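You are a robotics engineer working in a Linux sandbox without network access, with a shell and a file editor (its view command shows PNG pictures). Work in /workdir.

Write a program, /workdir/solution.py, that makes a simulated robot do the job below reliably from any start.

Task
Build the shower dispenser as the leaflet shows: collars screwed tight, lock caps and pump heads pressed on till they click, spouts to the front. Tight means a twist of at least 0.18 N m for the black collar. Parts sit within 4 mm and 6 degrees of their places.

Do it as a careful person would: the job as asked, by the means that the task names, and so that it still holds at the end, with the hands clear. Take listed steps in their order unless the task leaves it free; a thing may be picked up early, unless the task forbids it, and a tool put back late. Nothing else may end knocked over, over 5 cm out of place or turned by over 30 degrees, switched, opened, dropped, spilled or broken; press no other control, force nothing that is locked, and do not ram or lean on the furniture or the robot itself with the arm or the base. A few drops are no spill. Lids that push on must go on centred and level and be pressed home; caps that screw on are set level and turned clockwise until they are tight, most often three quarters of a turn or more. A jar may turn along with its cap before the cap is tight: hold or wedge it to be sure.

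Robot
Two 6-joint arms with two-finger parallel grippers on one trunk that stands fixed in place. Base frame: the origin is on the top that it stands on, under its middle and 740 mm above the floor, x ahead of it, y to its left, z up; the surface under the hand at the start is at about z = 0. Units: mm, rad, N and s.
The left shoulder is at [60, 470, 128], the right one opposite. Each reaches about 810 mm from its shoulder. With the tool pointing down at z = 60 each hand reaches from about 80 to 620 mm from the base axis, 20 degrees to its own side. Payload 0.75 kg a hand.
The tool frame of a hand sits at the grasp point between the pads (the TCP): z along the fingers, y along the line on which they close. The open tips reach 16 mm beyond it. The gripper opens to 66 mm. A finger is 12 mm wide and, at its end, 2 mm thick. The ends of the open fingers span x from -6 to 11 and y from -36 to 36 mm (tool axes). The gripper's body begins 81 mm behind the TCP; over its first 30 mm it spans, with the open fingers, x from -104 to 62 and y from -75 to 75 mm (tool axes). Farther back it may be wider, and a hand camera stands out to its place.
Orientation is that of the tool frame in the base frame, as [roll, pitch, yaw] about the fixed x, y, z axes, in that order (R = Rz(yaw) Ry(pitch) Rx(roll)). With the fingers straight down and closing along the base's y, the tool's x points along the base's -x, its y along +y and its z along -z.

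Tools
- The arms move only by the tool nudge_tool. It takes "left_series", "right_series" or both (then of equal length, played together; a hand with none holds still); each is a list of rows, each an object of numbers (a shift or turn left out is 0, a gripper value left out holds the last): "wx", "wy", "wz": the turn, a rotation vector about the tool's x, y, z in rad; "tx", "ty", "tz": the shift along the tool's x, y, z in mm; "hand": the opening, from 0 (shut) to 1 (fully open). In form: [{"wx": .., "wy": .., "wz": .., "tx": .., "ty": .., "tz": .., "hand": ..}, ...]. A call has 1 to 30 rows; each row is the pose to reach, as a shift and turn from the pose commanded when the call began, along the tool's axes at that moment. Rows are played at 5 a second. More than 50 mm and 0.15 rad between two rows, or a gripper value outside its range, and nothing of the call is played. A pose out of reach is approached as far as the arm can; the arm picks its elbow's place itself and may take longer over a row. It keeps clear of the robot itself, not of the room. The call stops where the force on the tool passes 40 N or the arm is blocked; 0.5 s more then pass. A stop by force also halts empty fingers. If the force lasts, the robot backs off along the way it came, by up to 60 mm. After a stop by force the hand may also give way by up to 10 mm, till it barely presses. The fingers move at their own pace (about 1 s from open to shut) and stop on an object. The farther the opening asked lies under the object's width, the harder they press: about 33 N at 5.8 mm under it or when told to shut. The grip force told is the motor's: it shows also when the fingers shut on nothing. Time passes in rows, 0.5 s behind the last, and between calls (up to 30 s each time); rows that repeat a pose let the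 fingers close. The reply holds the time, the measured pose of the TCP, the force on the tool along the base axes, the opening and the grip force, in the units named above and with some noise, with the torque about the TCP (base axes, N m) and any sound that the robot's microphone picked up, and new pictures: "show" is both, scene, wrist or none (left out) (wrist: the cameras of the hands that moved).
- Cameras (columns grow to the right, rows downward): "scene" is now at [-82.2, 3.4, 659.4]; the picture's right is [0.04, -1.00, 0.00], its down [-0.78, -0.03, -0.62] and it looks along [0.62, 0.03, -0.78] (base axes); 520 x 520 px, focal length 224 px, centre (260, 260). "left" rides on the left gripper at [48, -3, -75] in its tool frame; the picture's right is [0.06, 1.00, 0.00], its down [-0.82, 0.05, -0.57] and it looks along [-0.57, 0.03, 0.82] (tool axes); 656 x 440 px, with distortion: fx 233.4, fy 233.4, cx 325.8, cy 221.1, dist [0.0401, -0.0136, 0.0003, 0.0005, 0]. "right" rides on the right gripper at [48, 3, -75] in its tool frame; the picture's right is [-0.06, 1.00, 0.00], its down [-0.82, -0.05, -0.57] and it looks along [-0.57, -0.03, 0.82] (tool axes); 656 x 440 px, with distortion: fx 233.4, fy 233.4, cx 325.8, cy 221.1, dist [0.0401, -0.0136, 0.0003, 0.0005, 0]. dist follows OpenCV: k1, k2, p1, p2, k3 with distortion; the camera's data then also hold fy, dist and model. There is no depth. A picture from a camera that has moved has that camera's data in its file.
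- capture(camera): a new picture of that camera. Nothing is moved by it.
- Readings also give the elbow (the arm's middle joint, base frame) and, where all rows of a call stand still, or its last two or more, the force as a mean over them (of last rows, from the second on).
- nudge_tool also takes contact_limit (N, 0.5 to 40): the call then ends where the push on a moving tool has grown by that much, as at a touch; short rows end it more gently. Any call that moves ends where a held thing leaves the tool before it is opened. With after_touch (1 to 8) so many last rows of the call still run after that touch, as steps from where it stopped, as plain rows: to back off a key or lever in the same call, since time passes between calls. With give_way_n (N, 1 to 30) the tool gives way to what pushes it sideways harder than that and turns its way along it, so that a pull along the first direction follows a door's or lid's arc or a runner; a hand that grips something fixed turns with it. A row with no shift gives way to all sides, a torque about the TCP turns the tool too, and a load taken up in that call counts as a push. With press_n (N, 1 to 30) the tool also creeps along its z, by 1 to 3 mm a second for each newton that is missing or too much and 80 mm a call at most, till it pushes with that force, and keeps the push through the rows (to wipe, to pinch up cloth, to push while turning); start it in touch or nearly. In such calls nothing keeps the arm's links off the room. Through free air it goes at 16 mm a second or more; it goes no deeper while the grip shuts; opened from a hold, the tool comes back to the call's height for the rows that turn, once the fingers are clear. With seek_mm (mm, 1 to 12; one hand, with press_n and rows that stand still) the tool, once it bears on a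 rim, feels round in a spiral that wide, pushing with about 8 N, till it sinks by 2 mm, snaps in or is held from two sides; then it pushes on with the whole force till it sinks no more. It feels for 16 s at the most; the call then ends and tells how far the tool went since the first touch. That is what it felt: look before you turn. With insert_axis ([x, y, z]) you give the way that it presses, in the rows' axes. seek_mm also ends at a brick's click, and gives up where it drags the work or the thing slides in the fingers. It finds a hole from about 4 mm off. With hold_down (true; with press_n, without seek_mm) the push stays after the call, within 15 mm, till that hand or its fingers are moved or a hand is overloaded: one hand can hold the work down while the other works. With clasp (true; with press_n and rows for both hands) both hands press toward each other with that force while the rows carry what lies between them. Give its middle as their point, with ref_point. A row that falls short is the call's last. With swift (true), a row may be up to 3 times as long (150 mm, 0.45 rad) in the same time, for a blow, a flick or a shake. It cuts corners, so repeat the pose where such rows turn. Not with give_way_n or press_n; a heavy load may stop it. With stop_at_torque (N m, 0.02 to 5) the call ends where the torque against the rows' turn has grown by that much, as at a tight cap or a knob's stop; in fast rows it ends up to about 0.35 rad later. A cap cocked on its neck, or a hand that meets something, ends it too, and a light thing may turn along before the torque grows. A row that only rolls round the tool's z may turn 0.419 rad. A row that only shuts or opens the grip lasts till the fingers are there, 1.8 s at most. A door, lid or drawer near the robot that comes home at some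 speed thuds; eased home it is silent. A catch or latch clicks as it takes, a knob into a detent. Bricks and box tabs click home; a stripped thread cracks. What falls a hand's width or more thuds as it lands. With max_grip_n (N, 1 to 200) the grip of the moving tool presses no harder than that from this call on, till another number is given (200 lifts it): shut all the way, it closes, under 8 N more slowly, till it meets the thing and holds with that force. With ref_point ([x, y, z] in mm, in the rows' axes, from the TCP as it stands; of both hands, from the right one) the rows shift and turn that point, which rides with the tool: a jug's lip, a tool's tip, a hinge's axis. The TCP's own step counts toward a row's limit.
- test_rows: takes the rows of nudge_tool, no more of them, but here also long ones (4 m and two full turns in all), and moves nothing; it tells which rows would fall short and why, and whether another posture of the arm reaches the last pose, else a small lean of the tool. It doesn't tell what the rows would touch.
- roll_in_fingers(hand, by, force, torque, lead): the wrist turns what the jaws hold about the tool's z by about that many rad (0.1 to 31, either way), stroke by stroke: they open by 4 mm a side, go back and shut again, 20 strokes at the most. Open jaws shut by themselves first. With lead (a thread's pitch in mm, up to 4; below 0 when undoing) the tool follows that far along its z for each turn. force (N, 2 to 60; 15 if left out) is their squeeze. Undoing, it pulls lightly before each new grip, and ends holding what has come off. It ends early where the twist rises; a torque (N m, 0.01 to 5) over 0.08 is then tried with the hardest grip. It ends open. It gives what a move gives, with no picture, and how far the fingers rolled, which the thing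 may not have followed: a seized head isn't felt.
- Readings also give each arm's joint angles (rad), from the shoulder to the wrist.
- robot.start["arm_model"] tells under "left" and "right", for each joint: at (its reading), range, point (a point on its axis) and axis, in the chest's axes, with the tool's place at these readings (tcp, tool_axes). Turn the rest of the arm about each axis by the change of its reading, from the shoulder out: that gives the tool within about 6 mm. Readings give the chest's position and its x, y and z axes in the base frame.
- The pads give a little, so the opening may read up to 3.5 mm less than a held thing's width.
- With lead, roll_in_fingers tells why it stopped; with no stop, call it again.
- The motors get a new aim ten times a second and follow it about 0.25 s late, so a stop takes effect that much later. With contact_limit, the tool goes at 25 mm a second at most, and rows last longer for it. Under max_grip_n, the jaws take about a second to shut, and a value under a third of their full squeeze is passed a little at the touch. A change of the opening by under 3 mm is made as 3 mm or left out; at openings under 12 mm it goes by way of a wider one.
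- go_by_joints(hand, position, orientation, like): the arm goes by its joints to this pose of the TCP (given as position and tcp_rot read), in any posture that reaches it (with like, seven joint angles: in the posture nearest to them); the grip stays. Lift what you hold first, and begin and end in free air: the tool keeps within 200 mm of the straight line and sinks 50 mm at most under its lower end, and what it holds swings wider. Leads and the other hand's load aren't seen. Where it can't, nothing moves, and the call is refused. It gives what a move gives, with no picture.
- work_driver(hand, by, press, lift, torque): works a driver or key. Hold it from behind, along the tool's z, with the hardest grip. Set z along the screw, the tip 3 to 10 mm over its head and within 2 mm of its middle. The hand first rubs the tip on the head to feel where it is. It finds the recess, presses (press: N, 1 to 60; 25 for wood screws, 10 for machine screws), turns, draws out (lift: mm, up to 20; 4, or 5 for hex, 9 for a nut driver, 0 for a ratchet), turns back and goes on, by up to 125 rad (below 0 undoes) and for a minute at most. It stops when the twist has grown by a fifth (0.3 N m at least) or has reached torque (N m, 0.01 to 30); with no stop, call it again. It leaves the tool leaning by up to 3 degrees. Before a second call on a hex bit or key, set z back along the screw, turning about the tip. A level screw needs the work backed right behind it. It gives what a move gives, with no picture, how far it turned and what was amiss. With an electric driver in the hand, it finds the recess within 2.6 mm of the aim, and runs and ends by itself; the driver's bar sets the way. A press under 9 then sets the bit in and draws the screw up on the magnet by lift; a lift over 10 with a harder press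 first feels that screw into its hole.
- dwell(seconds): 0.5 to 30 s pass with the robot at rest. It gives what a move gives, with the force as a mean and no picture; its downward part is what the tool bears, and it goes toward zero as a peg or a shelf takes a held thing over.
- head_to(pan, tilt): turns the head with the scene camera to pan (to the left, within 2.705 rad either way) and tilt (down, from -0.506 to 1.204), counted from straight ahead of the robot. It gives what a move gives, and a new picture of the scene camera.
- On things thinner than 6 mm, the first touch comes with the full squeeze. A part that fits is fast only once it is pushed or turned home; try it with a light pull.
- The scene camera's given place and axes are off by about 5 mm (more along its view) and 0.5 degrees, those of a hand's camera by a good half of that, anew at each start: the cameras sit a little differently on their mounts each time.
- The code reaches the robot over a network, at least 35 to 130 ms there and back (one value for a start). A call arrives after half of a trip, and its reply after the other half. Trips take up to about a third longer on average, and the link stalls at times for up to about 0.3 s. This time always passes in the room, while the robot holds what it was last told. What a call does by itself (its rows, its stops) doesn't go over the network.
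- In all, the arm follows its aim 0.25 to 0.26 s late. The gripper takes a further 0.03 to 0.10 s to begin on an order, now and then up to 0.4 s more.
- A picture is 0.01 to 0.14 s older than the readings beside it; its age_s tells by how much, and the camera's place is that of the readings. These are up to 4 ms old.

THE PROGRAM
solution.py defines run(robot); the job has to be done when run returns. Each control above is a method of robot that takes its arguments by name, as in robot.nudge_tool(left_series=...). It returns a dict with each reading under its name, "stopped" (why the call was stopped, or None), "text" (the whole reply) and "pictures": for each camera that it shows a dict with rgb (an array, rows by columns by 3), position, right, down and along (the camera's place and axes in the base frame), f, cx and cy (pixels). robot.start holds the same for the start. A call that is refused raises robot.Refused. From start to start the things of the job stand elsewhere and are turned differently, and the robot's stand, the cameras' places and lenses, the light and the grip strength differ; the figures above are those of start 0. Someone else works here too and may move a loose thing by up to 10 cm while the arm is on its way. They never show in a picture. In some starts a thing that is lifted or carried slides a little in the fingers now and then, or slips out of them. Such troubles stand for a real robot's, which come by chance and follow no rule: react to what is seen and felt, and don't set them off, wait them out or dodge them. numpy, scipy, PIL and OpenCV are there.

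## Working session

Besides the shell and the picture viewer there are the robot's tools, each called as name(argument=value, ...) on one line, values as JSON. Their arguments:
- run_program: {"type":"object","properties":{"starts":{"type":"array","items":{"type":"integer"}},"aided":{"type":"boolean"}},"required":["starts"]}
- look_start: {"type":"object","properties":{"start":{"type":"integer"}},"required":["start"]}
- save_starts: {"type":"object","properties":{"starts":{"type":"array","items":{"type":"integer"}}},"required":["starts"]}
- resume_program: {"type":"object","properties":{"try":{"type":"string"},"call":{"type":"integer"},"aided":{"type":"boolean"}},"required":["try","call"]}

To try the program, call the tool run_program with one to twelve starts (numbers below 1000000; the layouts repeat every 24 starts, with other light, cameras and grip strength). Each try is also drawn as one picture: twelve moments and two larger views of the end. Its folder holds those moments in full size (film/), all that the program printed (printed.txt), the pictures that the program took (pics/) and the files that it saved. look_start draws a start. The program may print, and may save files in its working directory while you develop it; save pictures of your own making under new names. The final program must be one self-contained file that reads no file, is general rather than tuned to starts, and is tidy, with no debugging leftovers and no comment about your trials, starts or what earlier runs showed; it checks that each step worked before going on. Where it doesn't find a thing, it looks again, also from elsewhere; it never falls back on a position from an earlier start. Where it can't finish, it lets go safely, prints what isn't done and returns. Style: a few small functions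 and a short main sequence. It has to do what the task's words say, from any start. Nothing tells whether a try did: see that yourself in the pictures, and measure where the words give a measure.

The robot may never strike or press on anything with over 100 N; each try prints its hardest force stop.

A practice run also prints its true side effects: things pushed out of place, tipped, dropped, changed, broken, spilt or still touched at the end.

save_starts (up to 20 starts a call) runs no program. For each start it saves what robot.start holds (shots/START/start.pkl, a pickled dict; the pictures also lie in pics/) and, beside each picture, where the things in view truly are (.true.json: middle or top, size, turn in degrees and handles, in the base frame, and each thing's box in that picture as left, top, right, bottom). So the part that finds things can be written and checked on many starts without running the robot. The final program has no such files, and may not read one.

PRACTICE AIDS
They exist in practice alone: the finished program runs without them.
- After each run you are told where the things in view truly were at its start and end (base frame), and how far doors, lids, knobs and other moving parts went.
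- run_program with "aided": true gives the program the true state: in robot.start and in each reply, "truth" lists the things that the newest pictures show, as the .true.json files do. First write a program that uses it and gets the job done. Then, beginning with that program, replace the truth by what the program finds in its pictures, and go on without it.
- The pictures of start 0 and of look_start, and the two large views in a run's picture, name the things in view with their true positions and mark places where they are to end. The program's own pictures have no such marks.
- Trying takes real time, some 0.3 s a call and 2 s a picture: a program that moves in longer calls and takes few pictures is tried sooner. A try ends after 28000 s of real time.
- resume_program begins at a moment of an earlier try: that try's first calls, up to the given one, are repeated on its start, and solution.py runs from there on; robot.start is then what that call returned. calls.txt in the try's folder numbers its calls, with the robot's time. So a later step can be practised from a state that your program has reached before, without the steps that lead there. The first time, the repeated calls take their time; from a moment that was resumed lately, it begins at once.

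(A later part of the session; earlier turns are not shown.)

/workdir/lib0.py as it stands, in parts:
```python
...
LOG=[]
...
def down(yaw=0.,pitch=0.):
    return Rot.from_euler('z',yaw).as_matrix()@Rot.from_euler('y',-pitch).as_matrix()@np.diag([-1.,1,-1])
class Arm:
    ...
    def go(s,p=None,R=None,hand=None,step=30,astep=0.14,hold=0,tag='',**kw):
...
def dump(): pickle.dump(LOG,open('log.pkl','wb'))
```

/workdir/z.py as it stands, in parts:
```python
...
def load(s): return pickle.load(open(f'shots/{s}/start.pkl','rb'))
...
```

View /workdir/v/a.png

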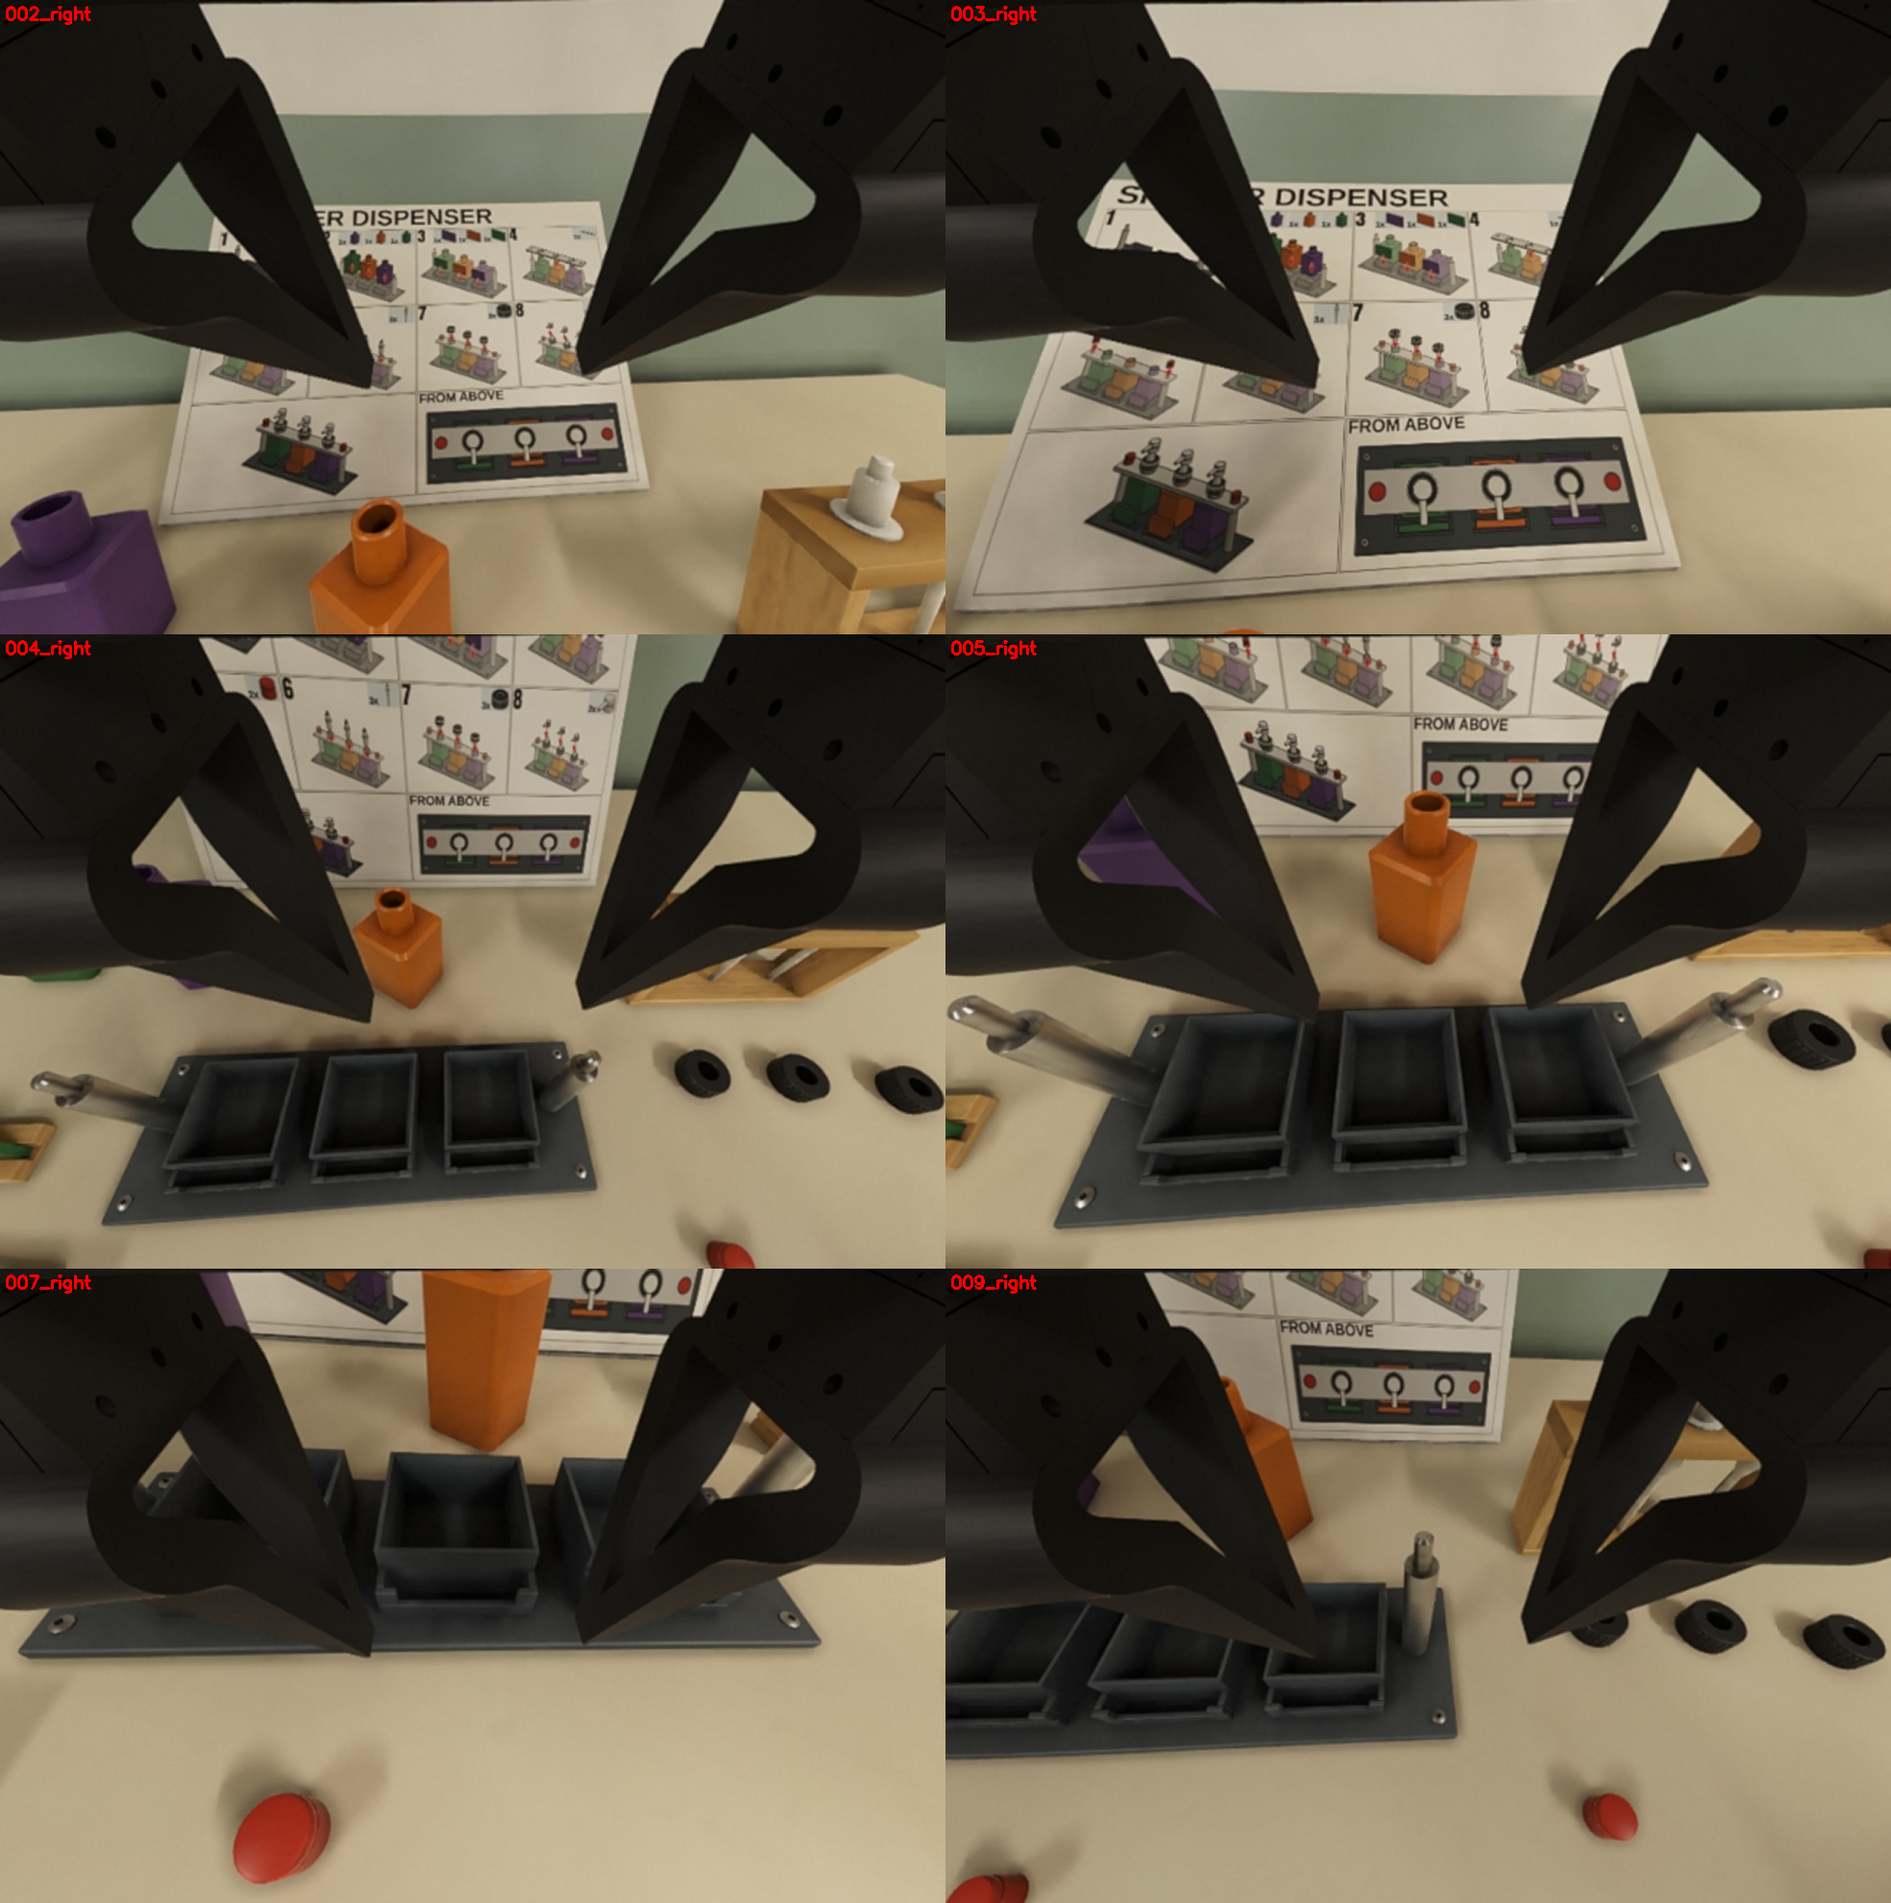

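View /workdir/v/b.png

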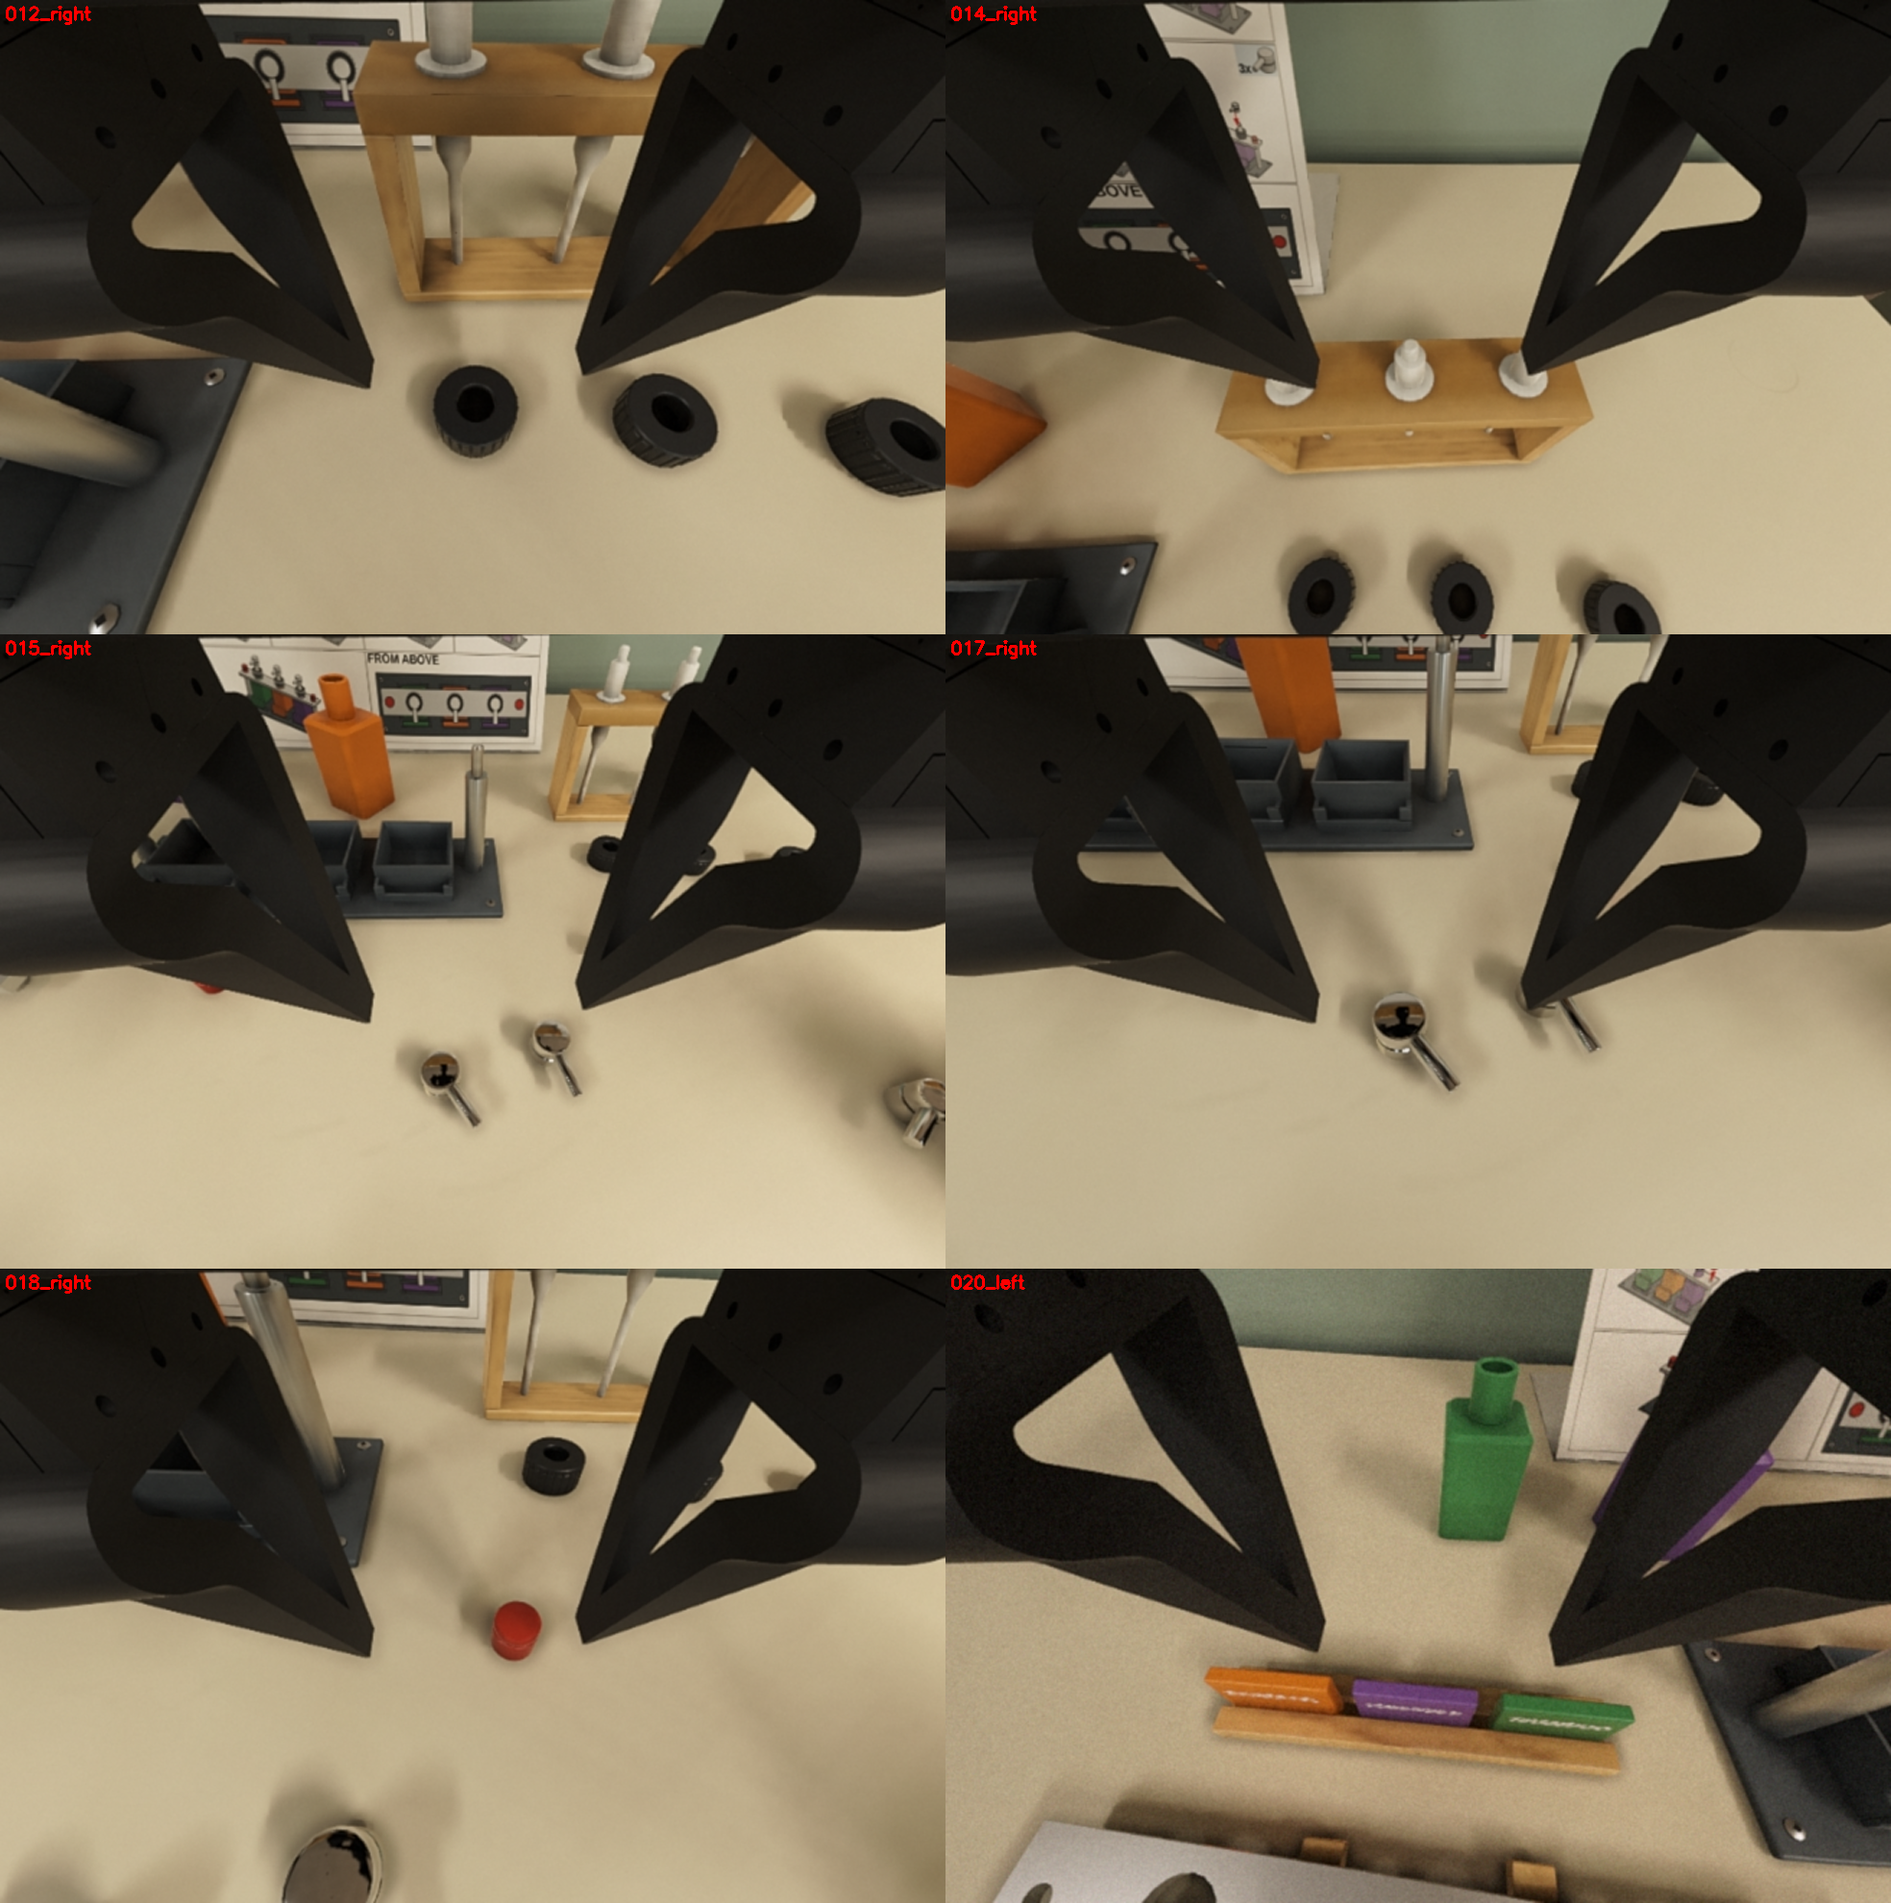

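View /workdir/v/c.png

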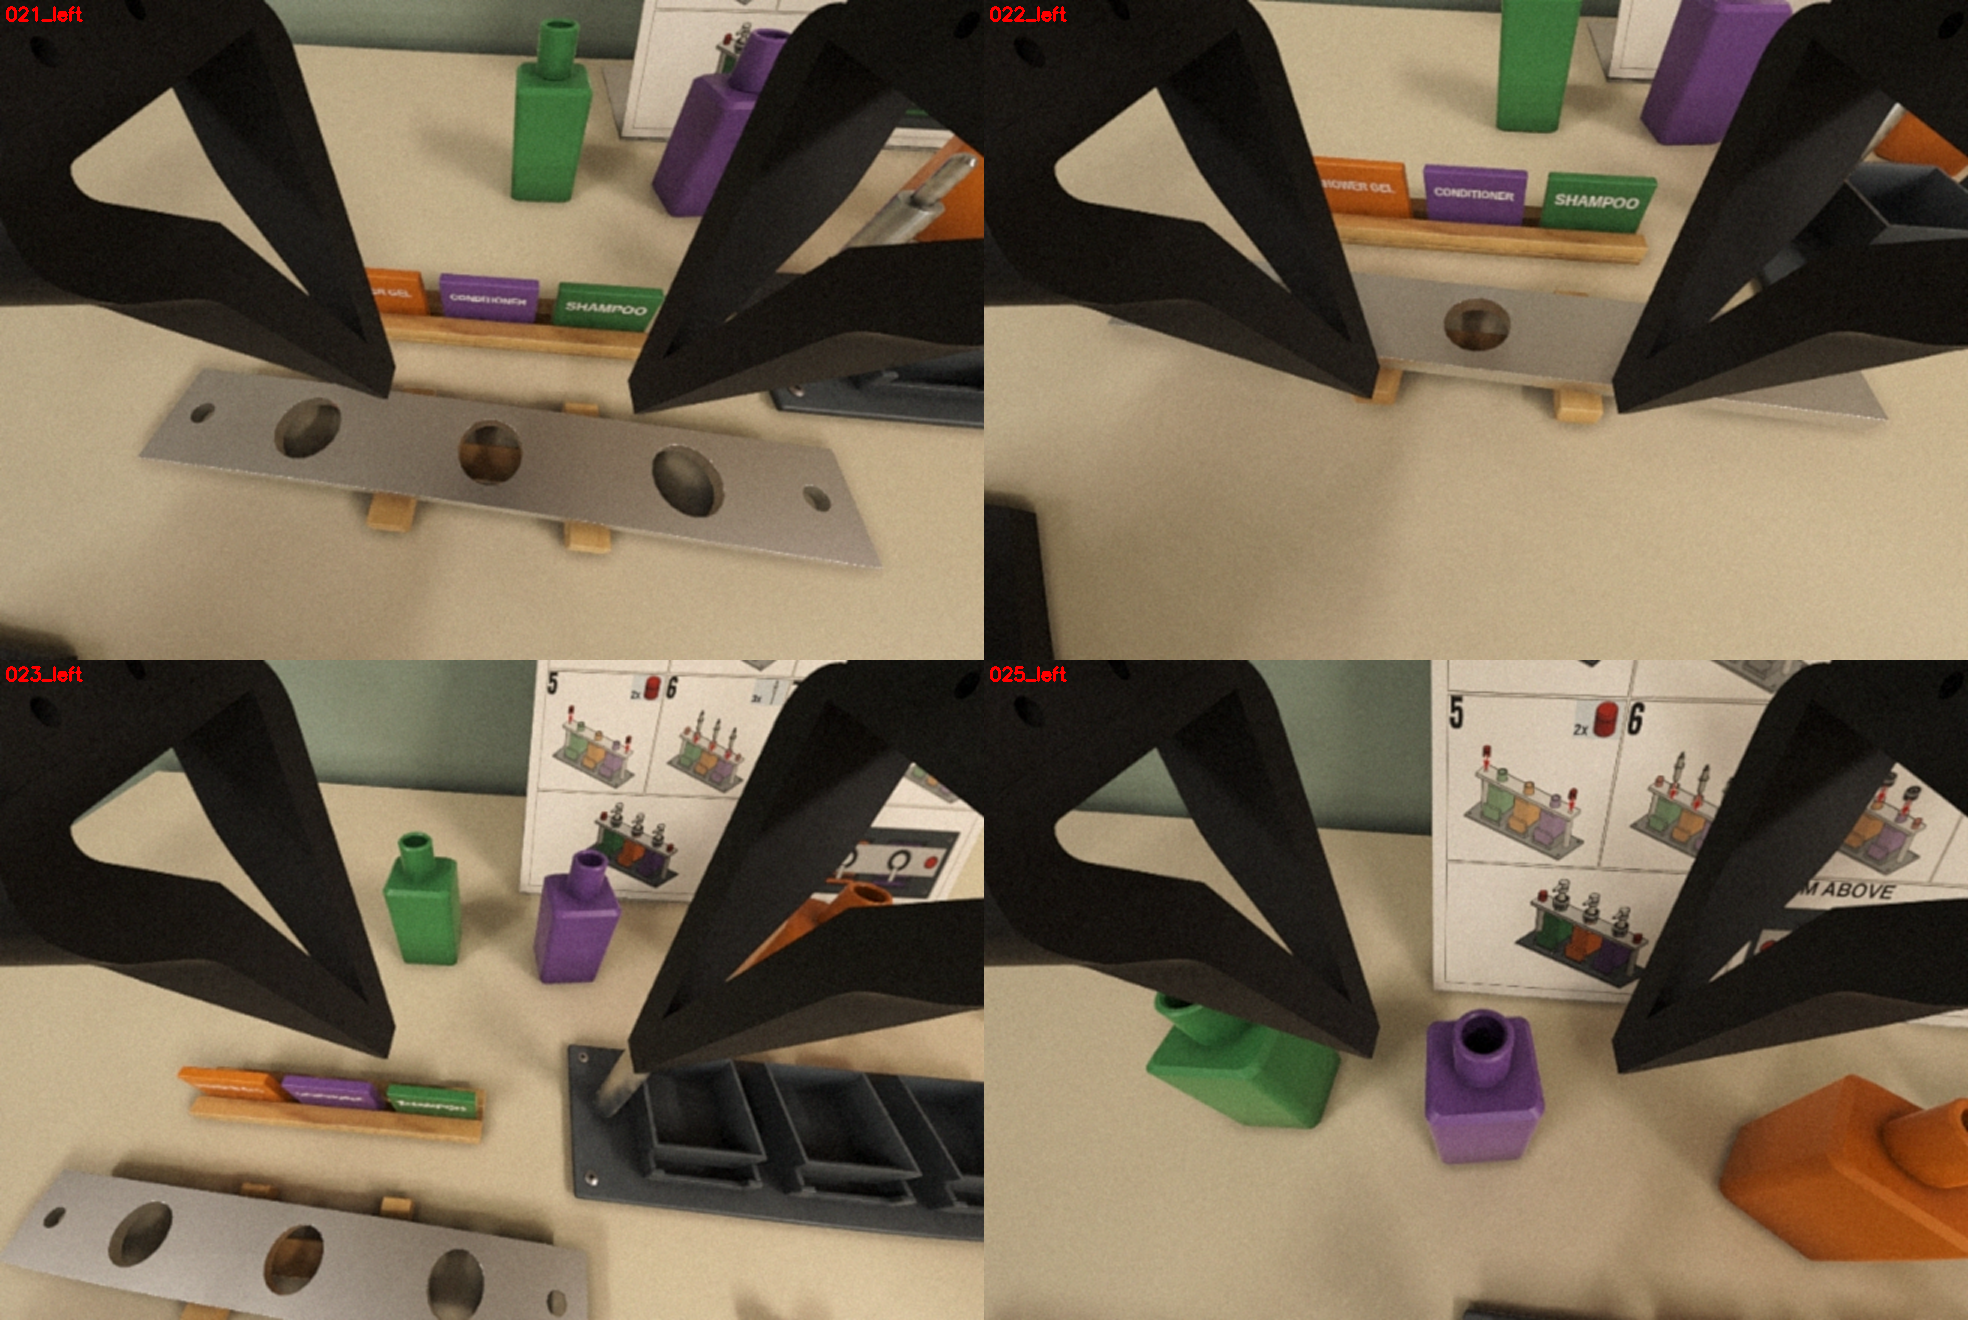

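```bash
cd /workdir; cat > kin.py <<'E'
import numpy as np, pickle
from scipy.spatial.transform import Rotation as Rot
np.set_printoptions(precision=2,suppress=True,linewidth=180)
J=[0,1,3,4,5,6]
def rot(rpy): return Rot.from_euler('xyz',rpy).as_matrix()
def rv(w): return Rot.from_rotvec(w).as_matrix()
class Kin:
    def __init__(s,start,side):
        m=start['arm_model'][side]
        s.q0=np.array(m['at'])[J]; s.pt=np.array(m['point'])[J]; s.ax=np.array(m['axis'])[J]
        s.ax/=np.linalg.norm(s.ax,axis=1)[:,None]
        s.tcp=np.array(m['tcp']); s.R0=Rot.from_matrix(np.array(m['tool_axes']).T).as_matrix()
        s.c=np.array(start['chest position']); s.C=np.array(start['chest axes']).T
    def fk(s,q,jac=False):
        R=s.C.copy(); t=s.c.copy(); A=[];P=[]
        for a,p,d in zip(s.ax,s.pt,q-s.q0):
            A.append(R@a);P.append(R@p+t)
            Q=rv(a*d); t=R@(p-Q@p)+t; R=R@Q
        p=R@s.tcp+t; R=R@s.R0
        if jac:
            A=np.array(A);P=np.array(P)
            return p,R,np.vstack([np.cross(A,p-P).T,A.T]),A,P
        return p,R
    def ik(s,p,R,q):
        q=np.array(q,float)
        for _ in range(30):
            p1,R1,Jm,_,_=s.fk(q,True)
            e=np.r_[p-p1,Rot.from_matrix(R@R1.T).as_rotvec()]
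            d=np.linalg.solve(Jm,e); q+=d*min(1,0.3/np.abs(d).max())
            if np.abs(d).max()<1e-6: break
        return q
E
cat > t1.py <<'E'
from kin import *
st=pickle.load(open('shots/0/start.pkl','rb')); L=pickle.load(open('runs/004_start0/log.pkl','rb'))
K={s:Kin(st,s) for s in ['left','right']}
for e in L:
    s=e['side']; r=e['rep']; q=np.array(r[s+'_joint angles'])[J]; k=K[s]
    p,R,Jm,_,_=k.fk(q,True); mp=np.array(r[s+'_position']); mR=rot(r[s+'_tcp_rot'])
    qc=k.ik(e['p'],e['R'],q); qm=k.ik(mp,mR,q)
    tau=Jm.T@np.r_[np.array(r[s+'_force'])/1000,r[s+'_ft_torque']]
    print(s,q,'fkerr',p-mp,'lag mrad',((qc-qm)*1000).round(1),'tau',tau)
for s in range(24):
    d=pickle.load(open(f'shots/{s}/start.pkl','rb'))
    o=[]
    for h in ['left','right']:
        c=d['pictures'][h]; R=rot(d[h+'_tcp_rot']); o+=[R.T@(c['position']-d[h+'_position']),R.T@c['along'],R.T@c['right']]
    print(s,*o)
E
python3 t1.py
```

```text
left [ 0.62 -0.2   1.73  0.    1.63  0.61] fkerr [ 0.06  0.01 -0.24] lag mrad [  1.3 -11.2   5.4  -3.9  -2.4   2.7] tau [ 0.23 -0.14 -2.39  0.11 -1.29  0.01]
right [ 1.09  0.35  1.31 -0.66  1.19  1.26] fkerr [0.03 0.27 0.64] lag mrad [ 1.8 12.4  3.5 -8.1 -6.8  3.9] tau [ 0.41 -0.98 -0.65 -0.07  0.03 -0.01]
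right [ 0.98  0.5   1.24 -0.76  1.04  1.26] fkerr [ 0.18 -0.07  0.26] lag mrad [ -4.    9.3  -7.   -7.6 -10.2   3.6] tau [-1.57  0.66  3.4   0.61  2.69  0.03]
right [ 0.99  0.5   0.97 -0.01  1.69  0.99] fkerr [ 0.54 -0.1  -0.03] lag mrad [ -3.8 -13.3   0.4   9.7  -5.4  -1.1] tau [-0.05  2.16  2.8  -0.05  1.32 -0.01]
right [ 1.05  0.7   0.85 -0.01  1.59  1.04] fkerr [-0.43 -0.13 -0.74] lag mrad [  3.   12.1 -14.8   6.9  -3.2   6.7] tau [-0.49  2.31  4.74 -0.2   3.69 -0.01]
right [ 1.15  0.67  1.19 -0.01  1.32  1.15] fkerr [-0.04  0.11 -0.54] lag mrad [  2.8 -37.7  11.5   7.3  -6.3   2.5] tau [-0.25 -0.63 -4.14 -0.1  -3.12 -0.02]
right [ 1.15  0.62  1.06 -0.01  1.51  1.15] fkerr [ 0.09 -0.01 -0.46] lag mrad [  0.3 -30.9 -19.3   7.5   9.1   1.5] tau [ 0.17  2.82  1.86  0.07  0.08 -0.02]
right [ 0.99  0.25  1.6  -0.01  1.31  0.99] fkerr [-0.42  0.13  0.36] lag mrad [ -6.3 -27.6  10.7   7.4  -3.   -6.6] tau [ 0.47 -0.13 -3.43  0.16 -2.28 -0.  ]
right [ 0.66  0.08  1.82 -0.    1.25  0.65] fkerr [ 0.23 -0.02  0.39] lag mrad [ -7.5 -19.8   4.2   1.2  -0.4  -4.3] tau [ 0.09 -0.37 -3.31  0.01 -1.89 -0.01]
right [0.65 0.15 1.96 0.   1.02 0.65] fkerr [-0.11 -0.17  0.  ] lag mrad [-4.8 15.6  7.9  0.1 -5.9 -3.1] tau [ 0.73 -1.56 -1.75  0.29 -0.3  -0.02]
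right [0.65 0.04 1.69 0.   1.44 0.65] fkerr [ 0.01 -0.25 -0.51] lag mrad [ -2.9 -21.4 -10.2  -0.3   5.5  -1.1] tau [ 0.19  2.04  1.7   0.1  -0.09  0.03]
right [0.44 0.13 1.6  0.   1.42 0.44] fkerr [-0.07  0.13 -0.51] lag mrad [ -1.1  14.7 -14.2  -1.9  -0.7   0.8] tau [ 0.05  1.    3.57 -0.05  2.15 -0.02]
right [ 1.33  0.08  1.84 -0.01  1.23  1.34] fkerr [-0.22 -0.19 -0.22] lag mrad [  1.1  15.6 -16.9  10.7  -2.1  -1.9] tau [-0.21  0.73  3.24 -0.07  1.94  0.01]
right [ 1.34  0.18  1.93 -0.01  1.01  1.34] fkerr [-0.31 -0.08  0.05] lag mrad [ 0.1 13.1  6.4 10.3 -4.5 -3.6] tau [-0.09 -1.53 -1.71  0.02 -0.28  0.03]
right [ 1.02  0.07  2.13 -0.01  0.95  1.02] fkerr [ 0.02  0.16 -0.14] lag mrad [ -9.4 -20.4   9.1  10.1  -2.  -11.7] tau [ 0.23 -0.08 -2.89  0.06 -1.66 -0.  ]
right [ 0.79 -0.38  1.91 -0.    1.63  0.79] fkerr [-0.12  0.01  0.23] lag mrad [ -8.2  -7.9 -18.4   3.2  10.3  -6.4] tau [ 0.29  1.25  1.21  0.19 -0.42  0.01]
left [ 0.58 -0.08  2.08  0.01  1.12  0.58] fkerr [ 0.45 -0.02  0.03] lag mrad [-2.4 16.7  5.2 -5.  -5.8  1.4] tau [ 0.15 -1.1  -1.25  0.07 -0.04  0.02]
left [ 0.78 -0.24  2.27  0.01  1.11  0.78] fkerr [ 0.49  0.06 -0.03] lag mrad [ 7.2 -9.7  4.4 -6.   0.8  9.3] tau [-0.18 -0.16 -2.48 -0.11 -1.43 -0.01]
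left [ 0.91 -0.25  2.43  0.    0.96  0.9 ] fkerr [ 0.1   0.17 -0.54] lag mrad [ 1.1 -5.2 10.2 -2.  -2.9  2.8] tau [-0.06 -0.25 -1.68  0.02 -0.78  0.03]
left [0.85 0.01 1.75 0.   1.37 0.84] fkerr [0.11 0.36 0.03] lag mrad [ -3.4  14.2 -13.2   2.2   7.1  -2.2] tau [ 0.43  0.75  2.61  0.15  1.22 -0.  ]
left [0.69 0.52 1.07 0.   1.55 0.69] fkerr [-0.19  0.04 -0.7 ] lag mrad [-2.  10.5 -7.3 -1.5  0.6 -0.4] tau [0.32 1.43 3.37 0.11 2.13 0.03]
0 [ 47.63  -3.77 -75.41] [-0.57  0.03  0.82] [ 0.06  1.   -0.  ] [ 47.77   3.43 -75.21] [-0.58 -0.03  0.82] [-0.06  1.   -0.  ]
1 [ 48.48  -3.32 -75.49] [-0.57  0.04  0.82] [ 0.06  1.   -0.  ] [ 46.77   3.53 -75.03] [-0.57 -0.03  0.82] [-0.06  1.   -0.  ]
2 [ 47.66  -3.32 -75.63] [-0.57  0.03  0.82] [0.06 1.   0.  ] [ 47.47   3.55 -75.18] [-0.57 -0.04  0.82] [-0.06  1.    0.  ]
3 [ 46.93  -3.33 -75.7 ] [-0.57  0.03  0.82] [0.06 1.   0.  ] [ 48.32   3.03 -75.31] [-0.57 -0.04  0.82] [-0.06  1.    0.  ]
4 [ 48.18  -3.14 -75.56] [-0.57  0.03  0.82] [0.06 1.   0.  ] [ 46.68   3.13 -75.38] [-0.57 -0.04  0.82] [-0.06  1.    0.  ]
5 [ 47.03  -3.09 -75.57] [-0.57  0.03  0.82] [0.06 1.   0.  ] [ 47.98   2.59 -75.27] [-0.58 -0.03  0.82] [-0.06  1.   -0.  ]
6 [ 48.48  -2.84 -75.61] [-0.57  0.03  0.82] [0.06 1.   0.  ] [ 46.83   3.18 -75.  ] [-0.57 -0.04  0.82] [-0.06  1.    0.  ]
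7 [ 48.53  -3.25 -75.78] [-0.57  0.03  0.82] [0.06 1.   0.  ] [ 46.93   3.18 -75.32] [-0.57 -0.03  0.82] [-0.06  1.    0.  ]
8 [ 48.13  -3.57 -75.4 ] [-0.57  0.04  0.82] [ 0.06  1.   -0.  ] [ 47.36   3.37 -74.92] [-0.58 -0.03  0.82] [-0.06  1.   -0.  ]
9 [ 47.53  -1.63 -75.59] [-0.57  0.03  0.82] [0.06 1.   0.  ] [ 47.48   1.72 -75.1 ] [-0.57 -0.04  0.82] [-0.06  1.   -0.  ]
10 [ 47.58  -2.2  -75.41] [-0.57  0.03  0.82] [ 0.06  1.   -0.  ] [ 47.53   2.27 -75.09] [-0.57 -0.03  0.82] [-0.06  1.    0.  ]
11 [ 46.78  -2.48 -75.31] [-0.58  0.03  0.82] [0.06 1.   0.  ] [ 48.22   2.4  -75.38] [-0.57 -0.03  0.82] [-0.06  1.    0.  ]
12 [ 47.23  -2.08 -75.49] [-0.57  0.03  0.82] [0.06 1.   0.  ] [ 47.57   2.23 -75.01] [-0.57 -0.04  0.82] [-0.06  1.    0.  ]
13 [ 47.32  -3.53 -75.2 ] [-0.57  0.03  0.82] [ 0.06  1.   -0.  ] [ 47.32   3.28 -74.29] [-0.57 -0.04  0.82] [-0.06  1.    0.  ]
14 [ 47.98  -3.26 -75.48] [-0.57  0.04  0.82] [ 0.06  1.   -0.  ] [ 47.17   3.15 -75.18] [-0.57 -0.03  0.82] [-0.06  1.   -0.  ]
15 [ 48.21  -2.73 -75.53] [-0.57  0.04  0.82] [ 0.06  1.   -0.  ] [ 46.82   2.58 -75.21] [-0.57 -0.03  0.82] [-0.06  1.   -0.  ]
16 [ 48.27  -2.83 -75.31] [-0.57  0.03  0.82] [0.06 1.   0.  ] [ 47.07   3.18 -75.2 ] [-0.57 -0.03  0.82] [-0.06  1.   -0.  ]
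17 [ 47.88  -3.62 -75.5 ] [-0.57  0.04  0.82] [ 0.06  1.   -0.  ] [ 47.78   3.44 -74.82] [-0.57 -0.03  0.82] [-0.06  1.   -0.  ]
18 [ 48.73  -2.52 -75.69] [-0.57  0.04  0.82] [ 0.06  1.   -0.  ] [ 46.81   3.12 -75.2 ] [-0.57 -0.03  0.82] [-0.06  1.   -0.  ]
19 [ 48.73  -3.93 -75.2 ] [-0.57  0.03  0.82] [ 0.06  1.   -0.  ] [ 47.17   3.63 -75.11] [-0.57 -0.03  0.82] [-0.06  1.    0.  ]
20 [ 47.93  -3.42 -75.8 ] [-0.57  0.03  0.82] [0.06 1.   0.  ] [ 47.42   3.38 -75.31] [-0.57 -0.04  0.82] [-0.06  1.    0.  ]
21 [ 48.01  -3.33 -75.25] [-0.57  0.04  0.82] [ 0.06  1.   -0.  ] [ 47.22   3.23 -75.2 ] [-0.57 -0.03  0.82] [-0.06  1.   -0.  ]
22 [ 48.23  -3.53 -75.6 ] [-0.57  0.03  0.82] [0.06 1.   0.  ] [ 46.85   3.51 -74.91] [-0.57 -0.04  0.82] [-0.06  1.    0.  ]
23 [ 47.37  -3.65 -75.43] [-0.57  0.04  0.82] [ 0.06  1.   -0.  ] [ 48.02   3.08 -75.1 ] [-0.57 -0.03  0.82] [-0.06  1.   -0.  ]
```

```bash
cd /workdir; cat > body.py <<'E'
def run(robot):
    L=Arm(robot,'left'); R=Arm(robot,'right')
    LOG.append(dict(tag='start',side='left',rep=robot.start,p=L.p,R=L.R))
    def byj(A,p,Rm):
        A.last=robot.go_by_joints(hand=A.side,position=list(map(float,p)),orientation=list(map(float,Rot.from_matrix(Rm).as_euler('xyz'))))
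        A.p=np.array(p,float);A.R=Rm
        print(A.last['text']); LOG.append(dict(tag='byj',side=A.side,p=A.p.copy(),R=A.R.copy(),rep=A.last))
    byj(L,[300,400,250],down()); byj(R,[330,-50,200],down())
    k=Kin(robot.start,'right'); q=k.ik(R.p,R.R,k.q0)
    for n,d in [(10,4),(20,-4),(20,4),(8,-1.0)]:
        for i in range(n):
            q=q+d*0.001*np.array([0.5,1,1,0.7,0.7,0.5])
            R.go(*k.fk(q),tag='step')
    for i in range(3):
        R.last=robot.dwell(seconds=1.0);LOG.append(dict(tag='dwell',side='right',p=R.p.copy(),R=R.R.copy(),rep=R.last))
    for A,sg in [(R,-1),(L,1)]:
        for p,yaw,pit in [([330,0,220],0,0),([300,60,170],0,0),([300,-60,170],0,0),([280,0,130],0,0),([340,0,160],0,-0.3),([280,0,170],0,0.3),([340,0,170],0.7,0),([340,0,170],1.5,0),([340,0,170],-0.7,0),([340,0,170],-1.5,0),([300,125,170],0,0),([300,-125,170],0,0),([330,sg*150,250],-sg*0.8,0.1),([220,0,240],0,0)]:
            A.go(p,down(yaw,pit),hold=2,show='wrist',tag='view')
        A.go([330,sg*200,250],down(0,0))
        for h in [0.6,0.3,0]:
            A.go(hand=h,hold=3,show='wrist',tag='fing')
        A.go([300,sg*400,250],hand=1)
    dump()
E
(cat lib0.py; grep -v '^import\|^from' kin.py; cat body.py) > solution.py
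```

```text
(no output)
```

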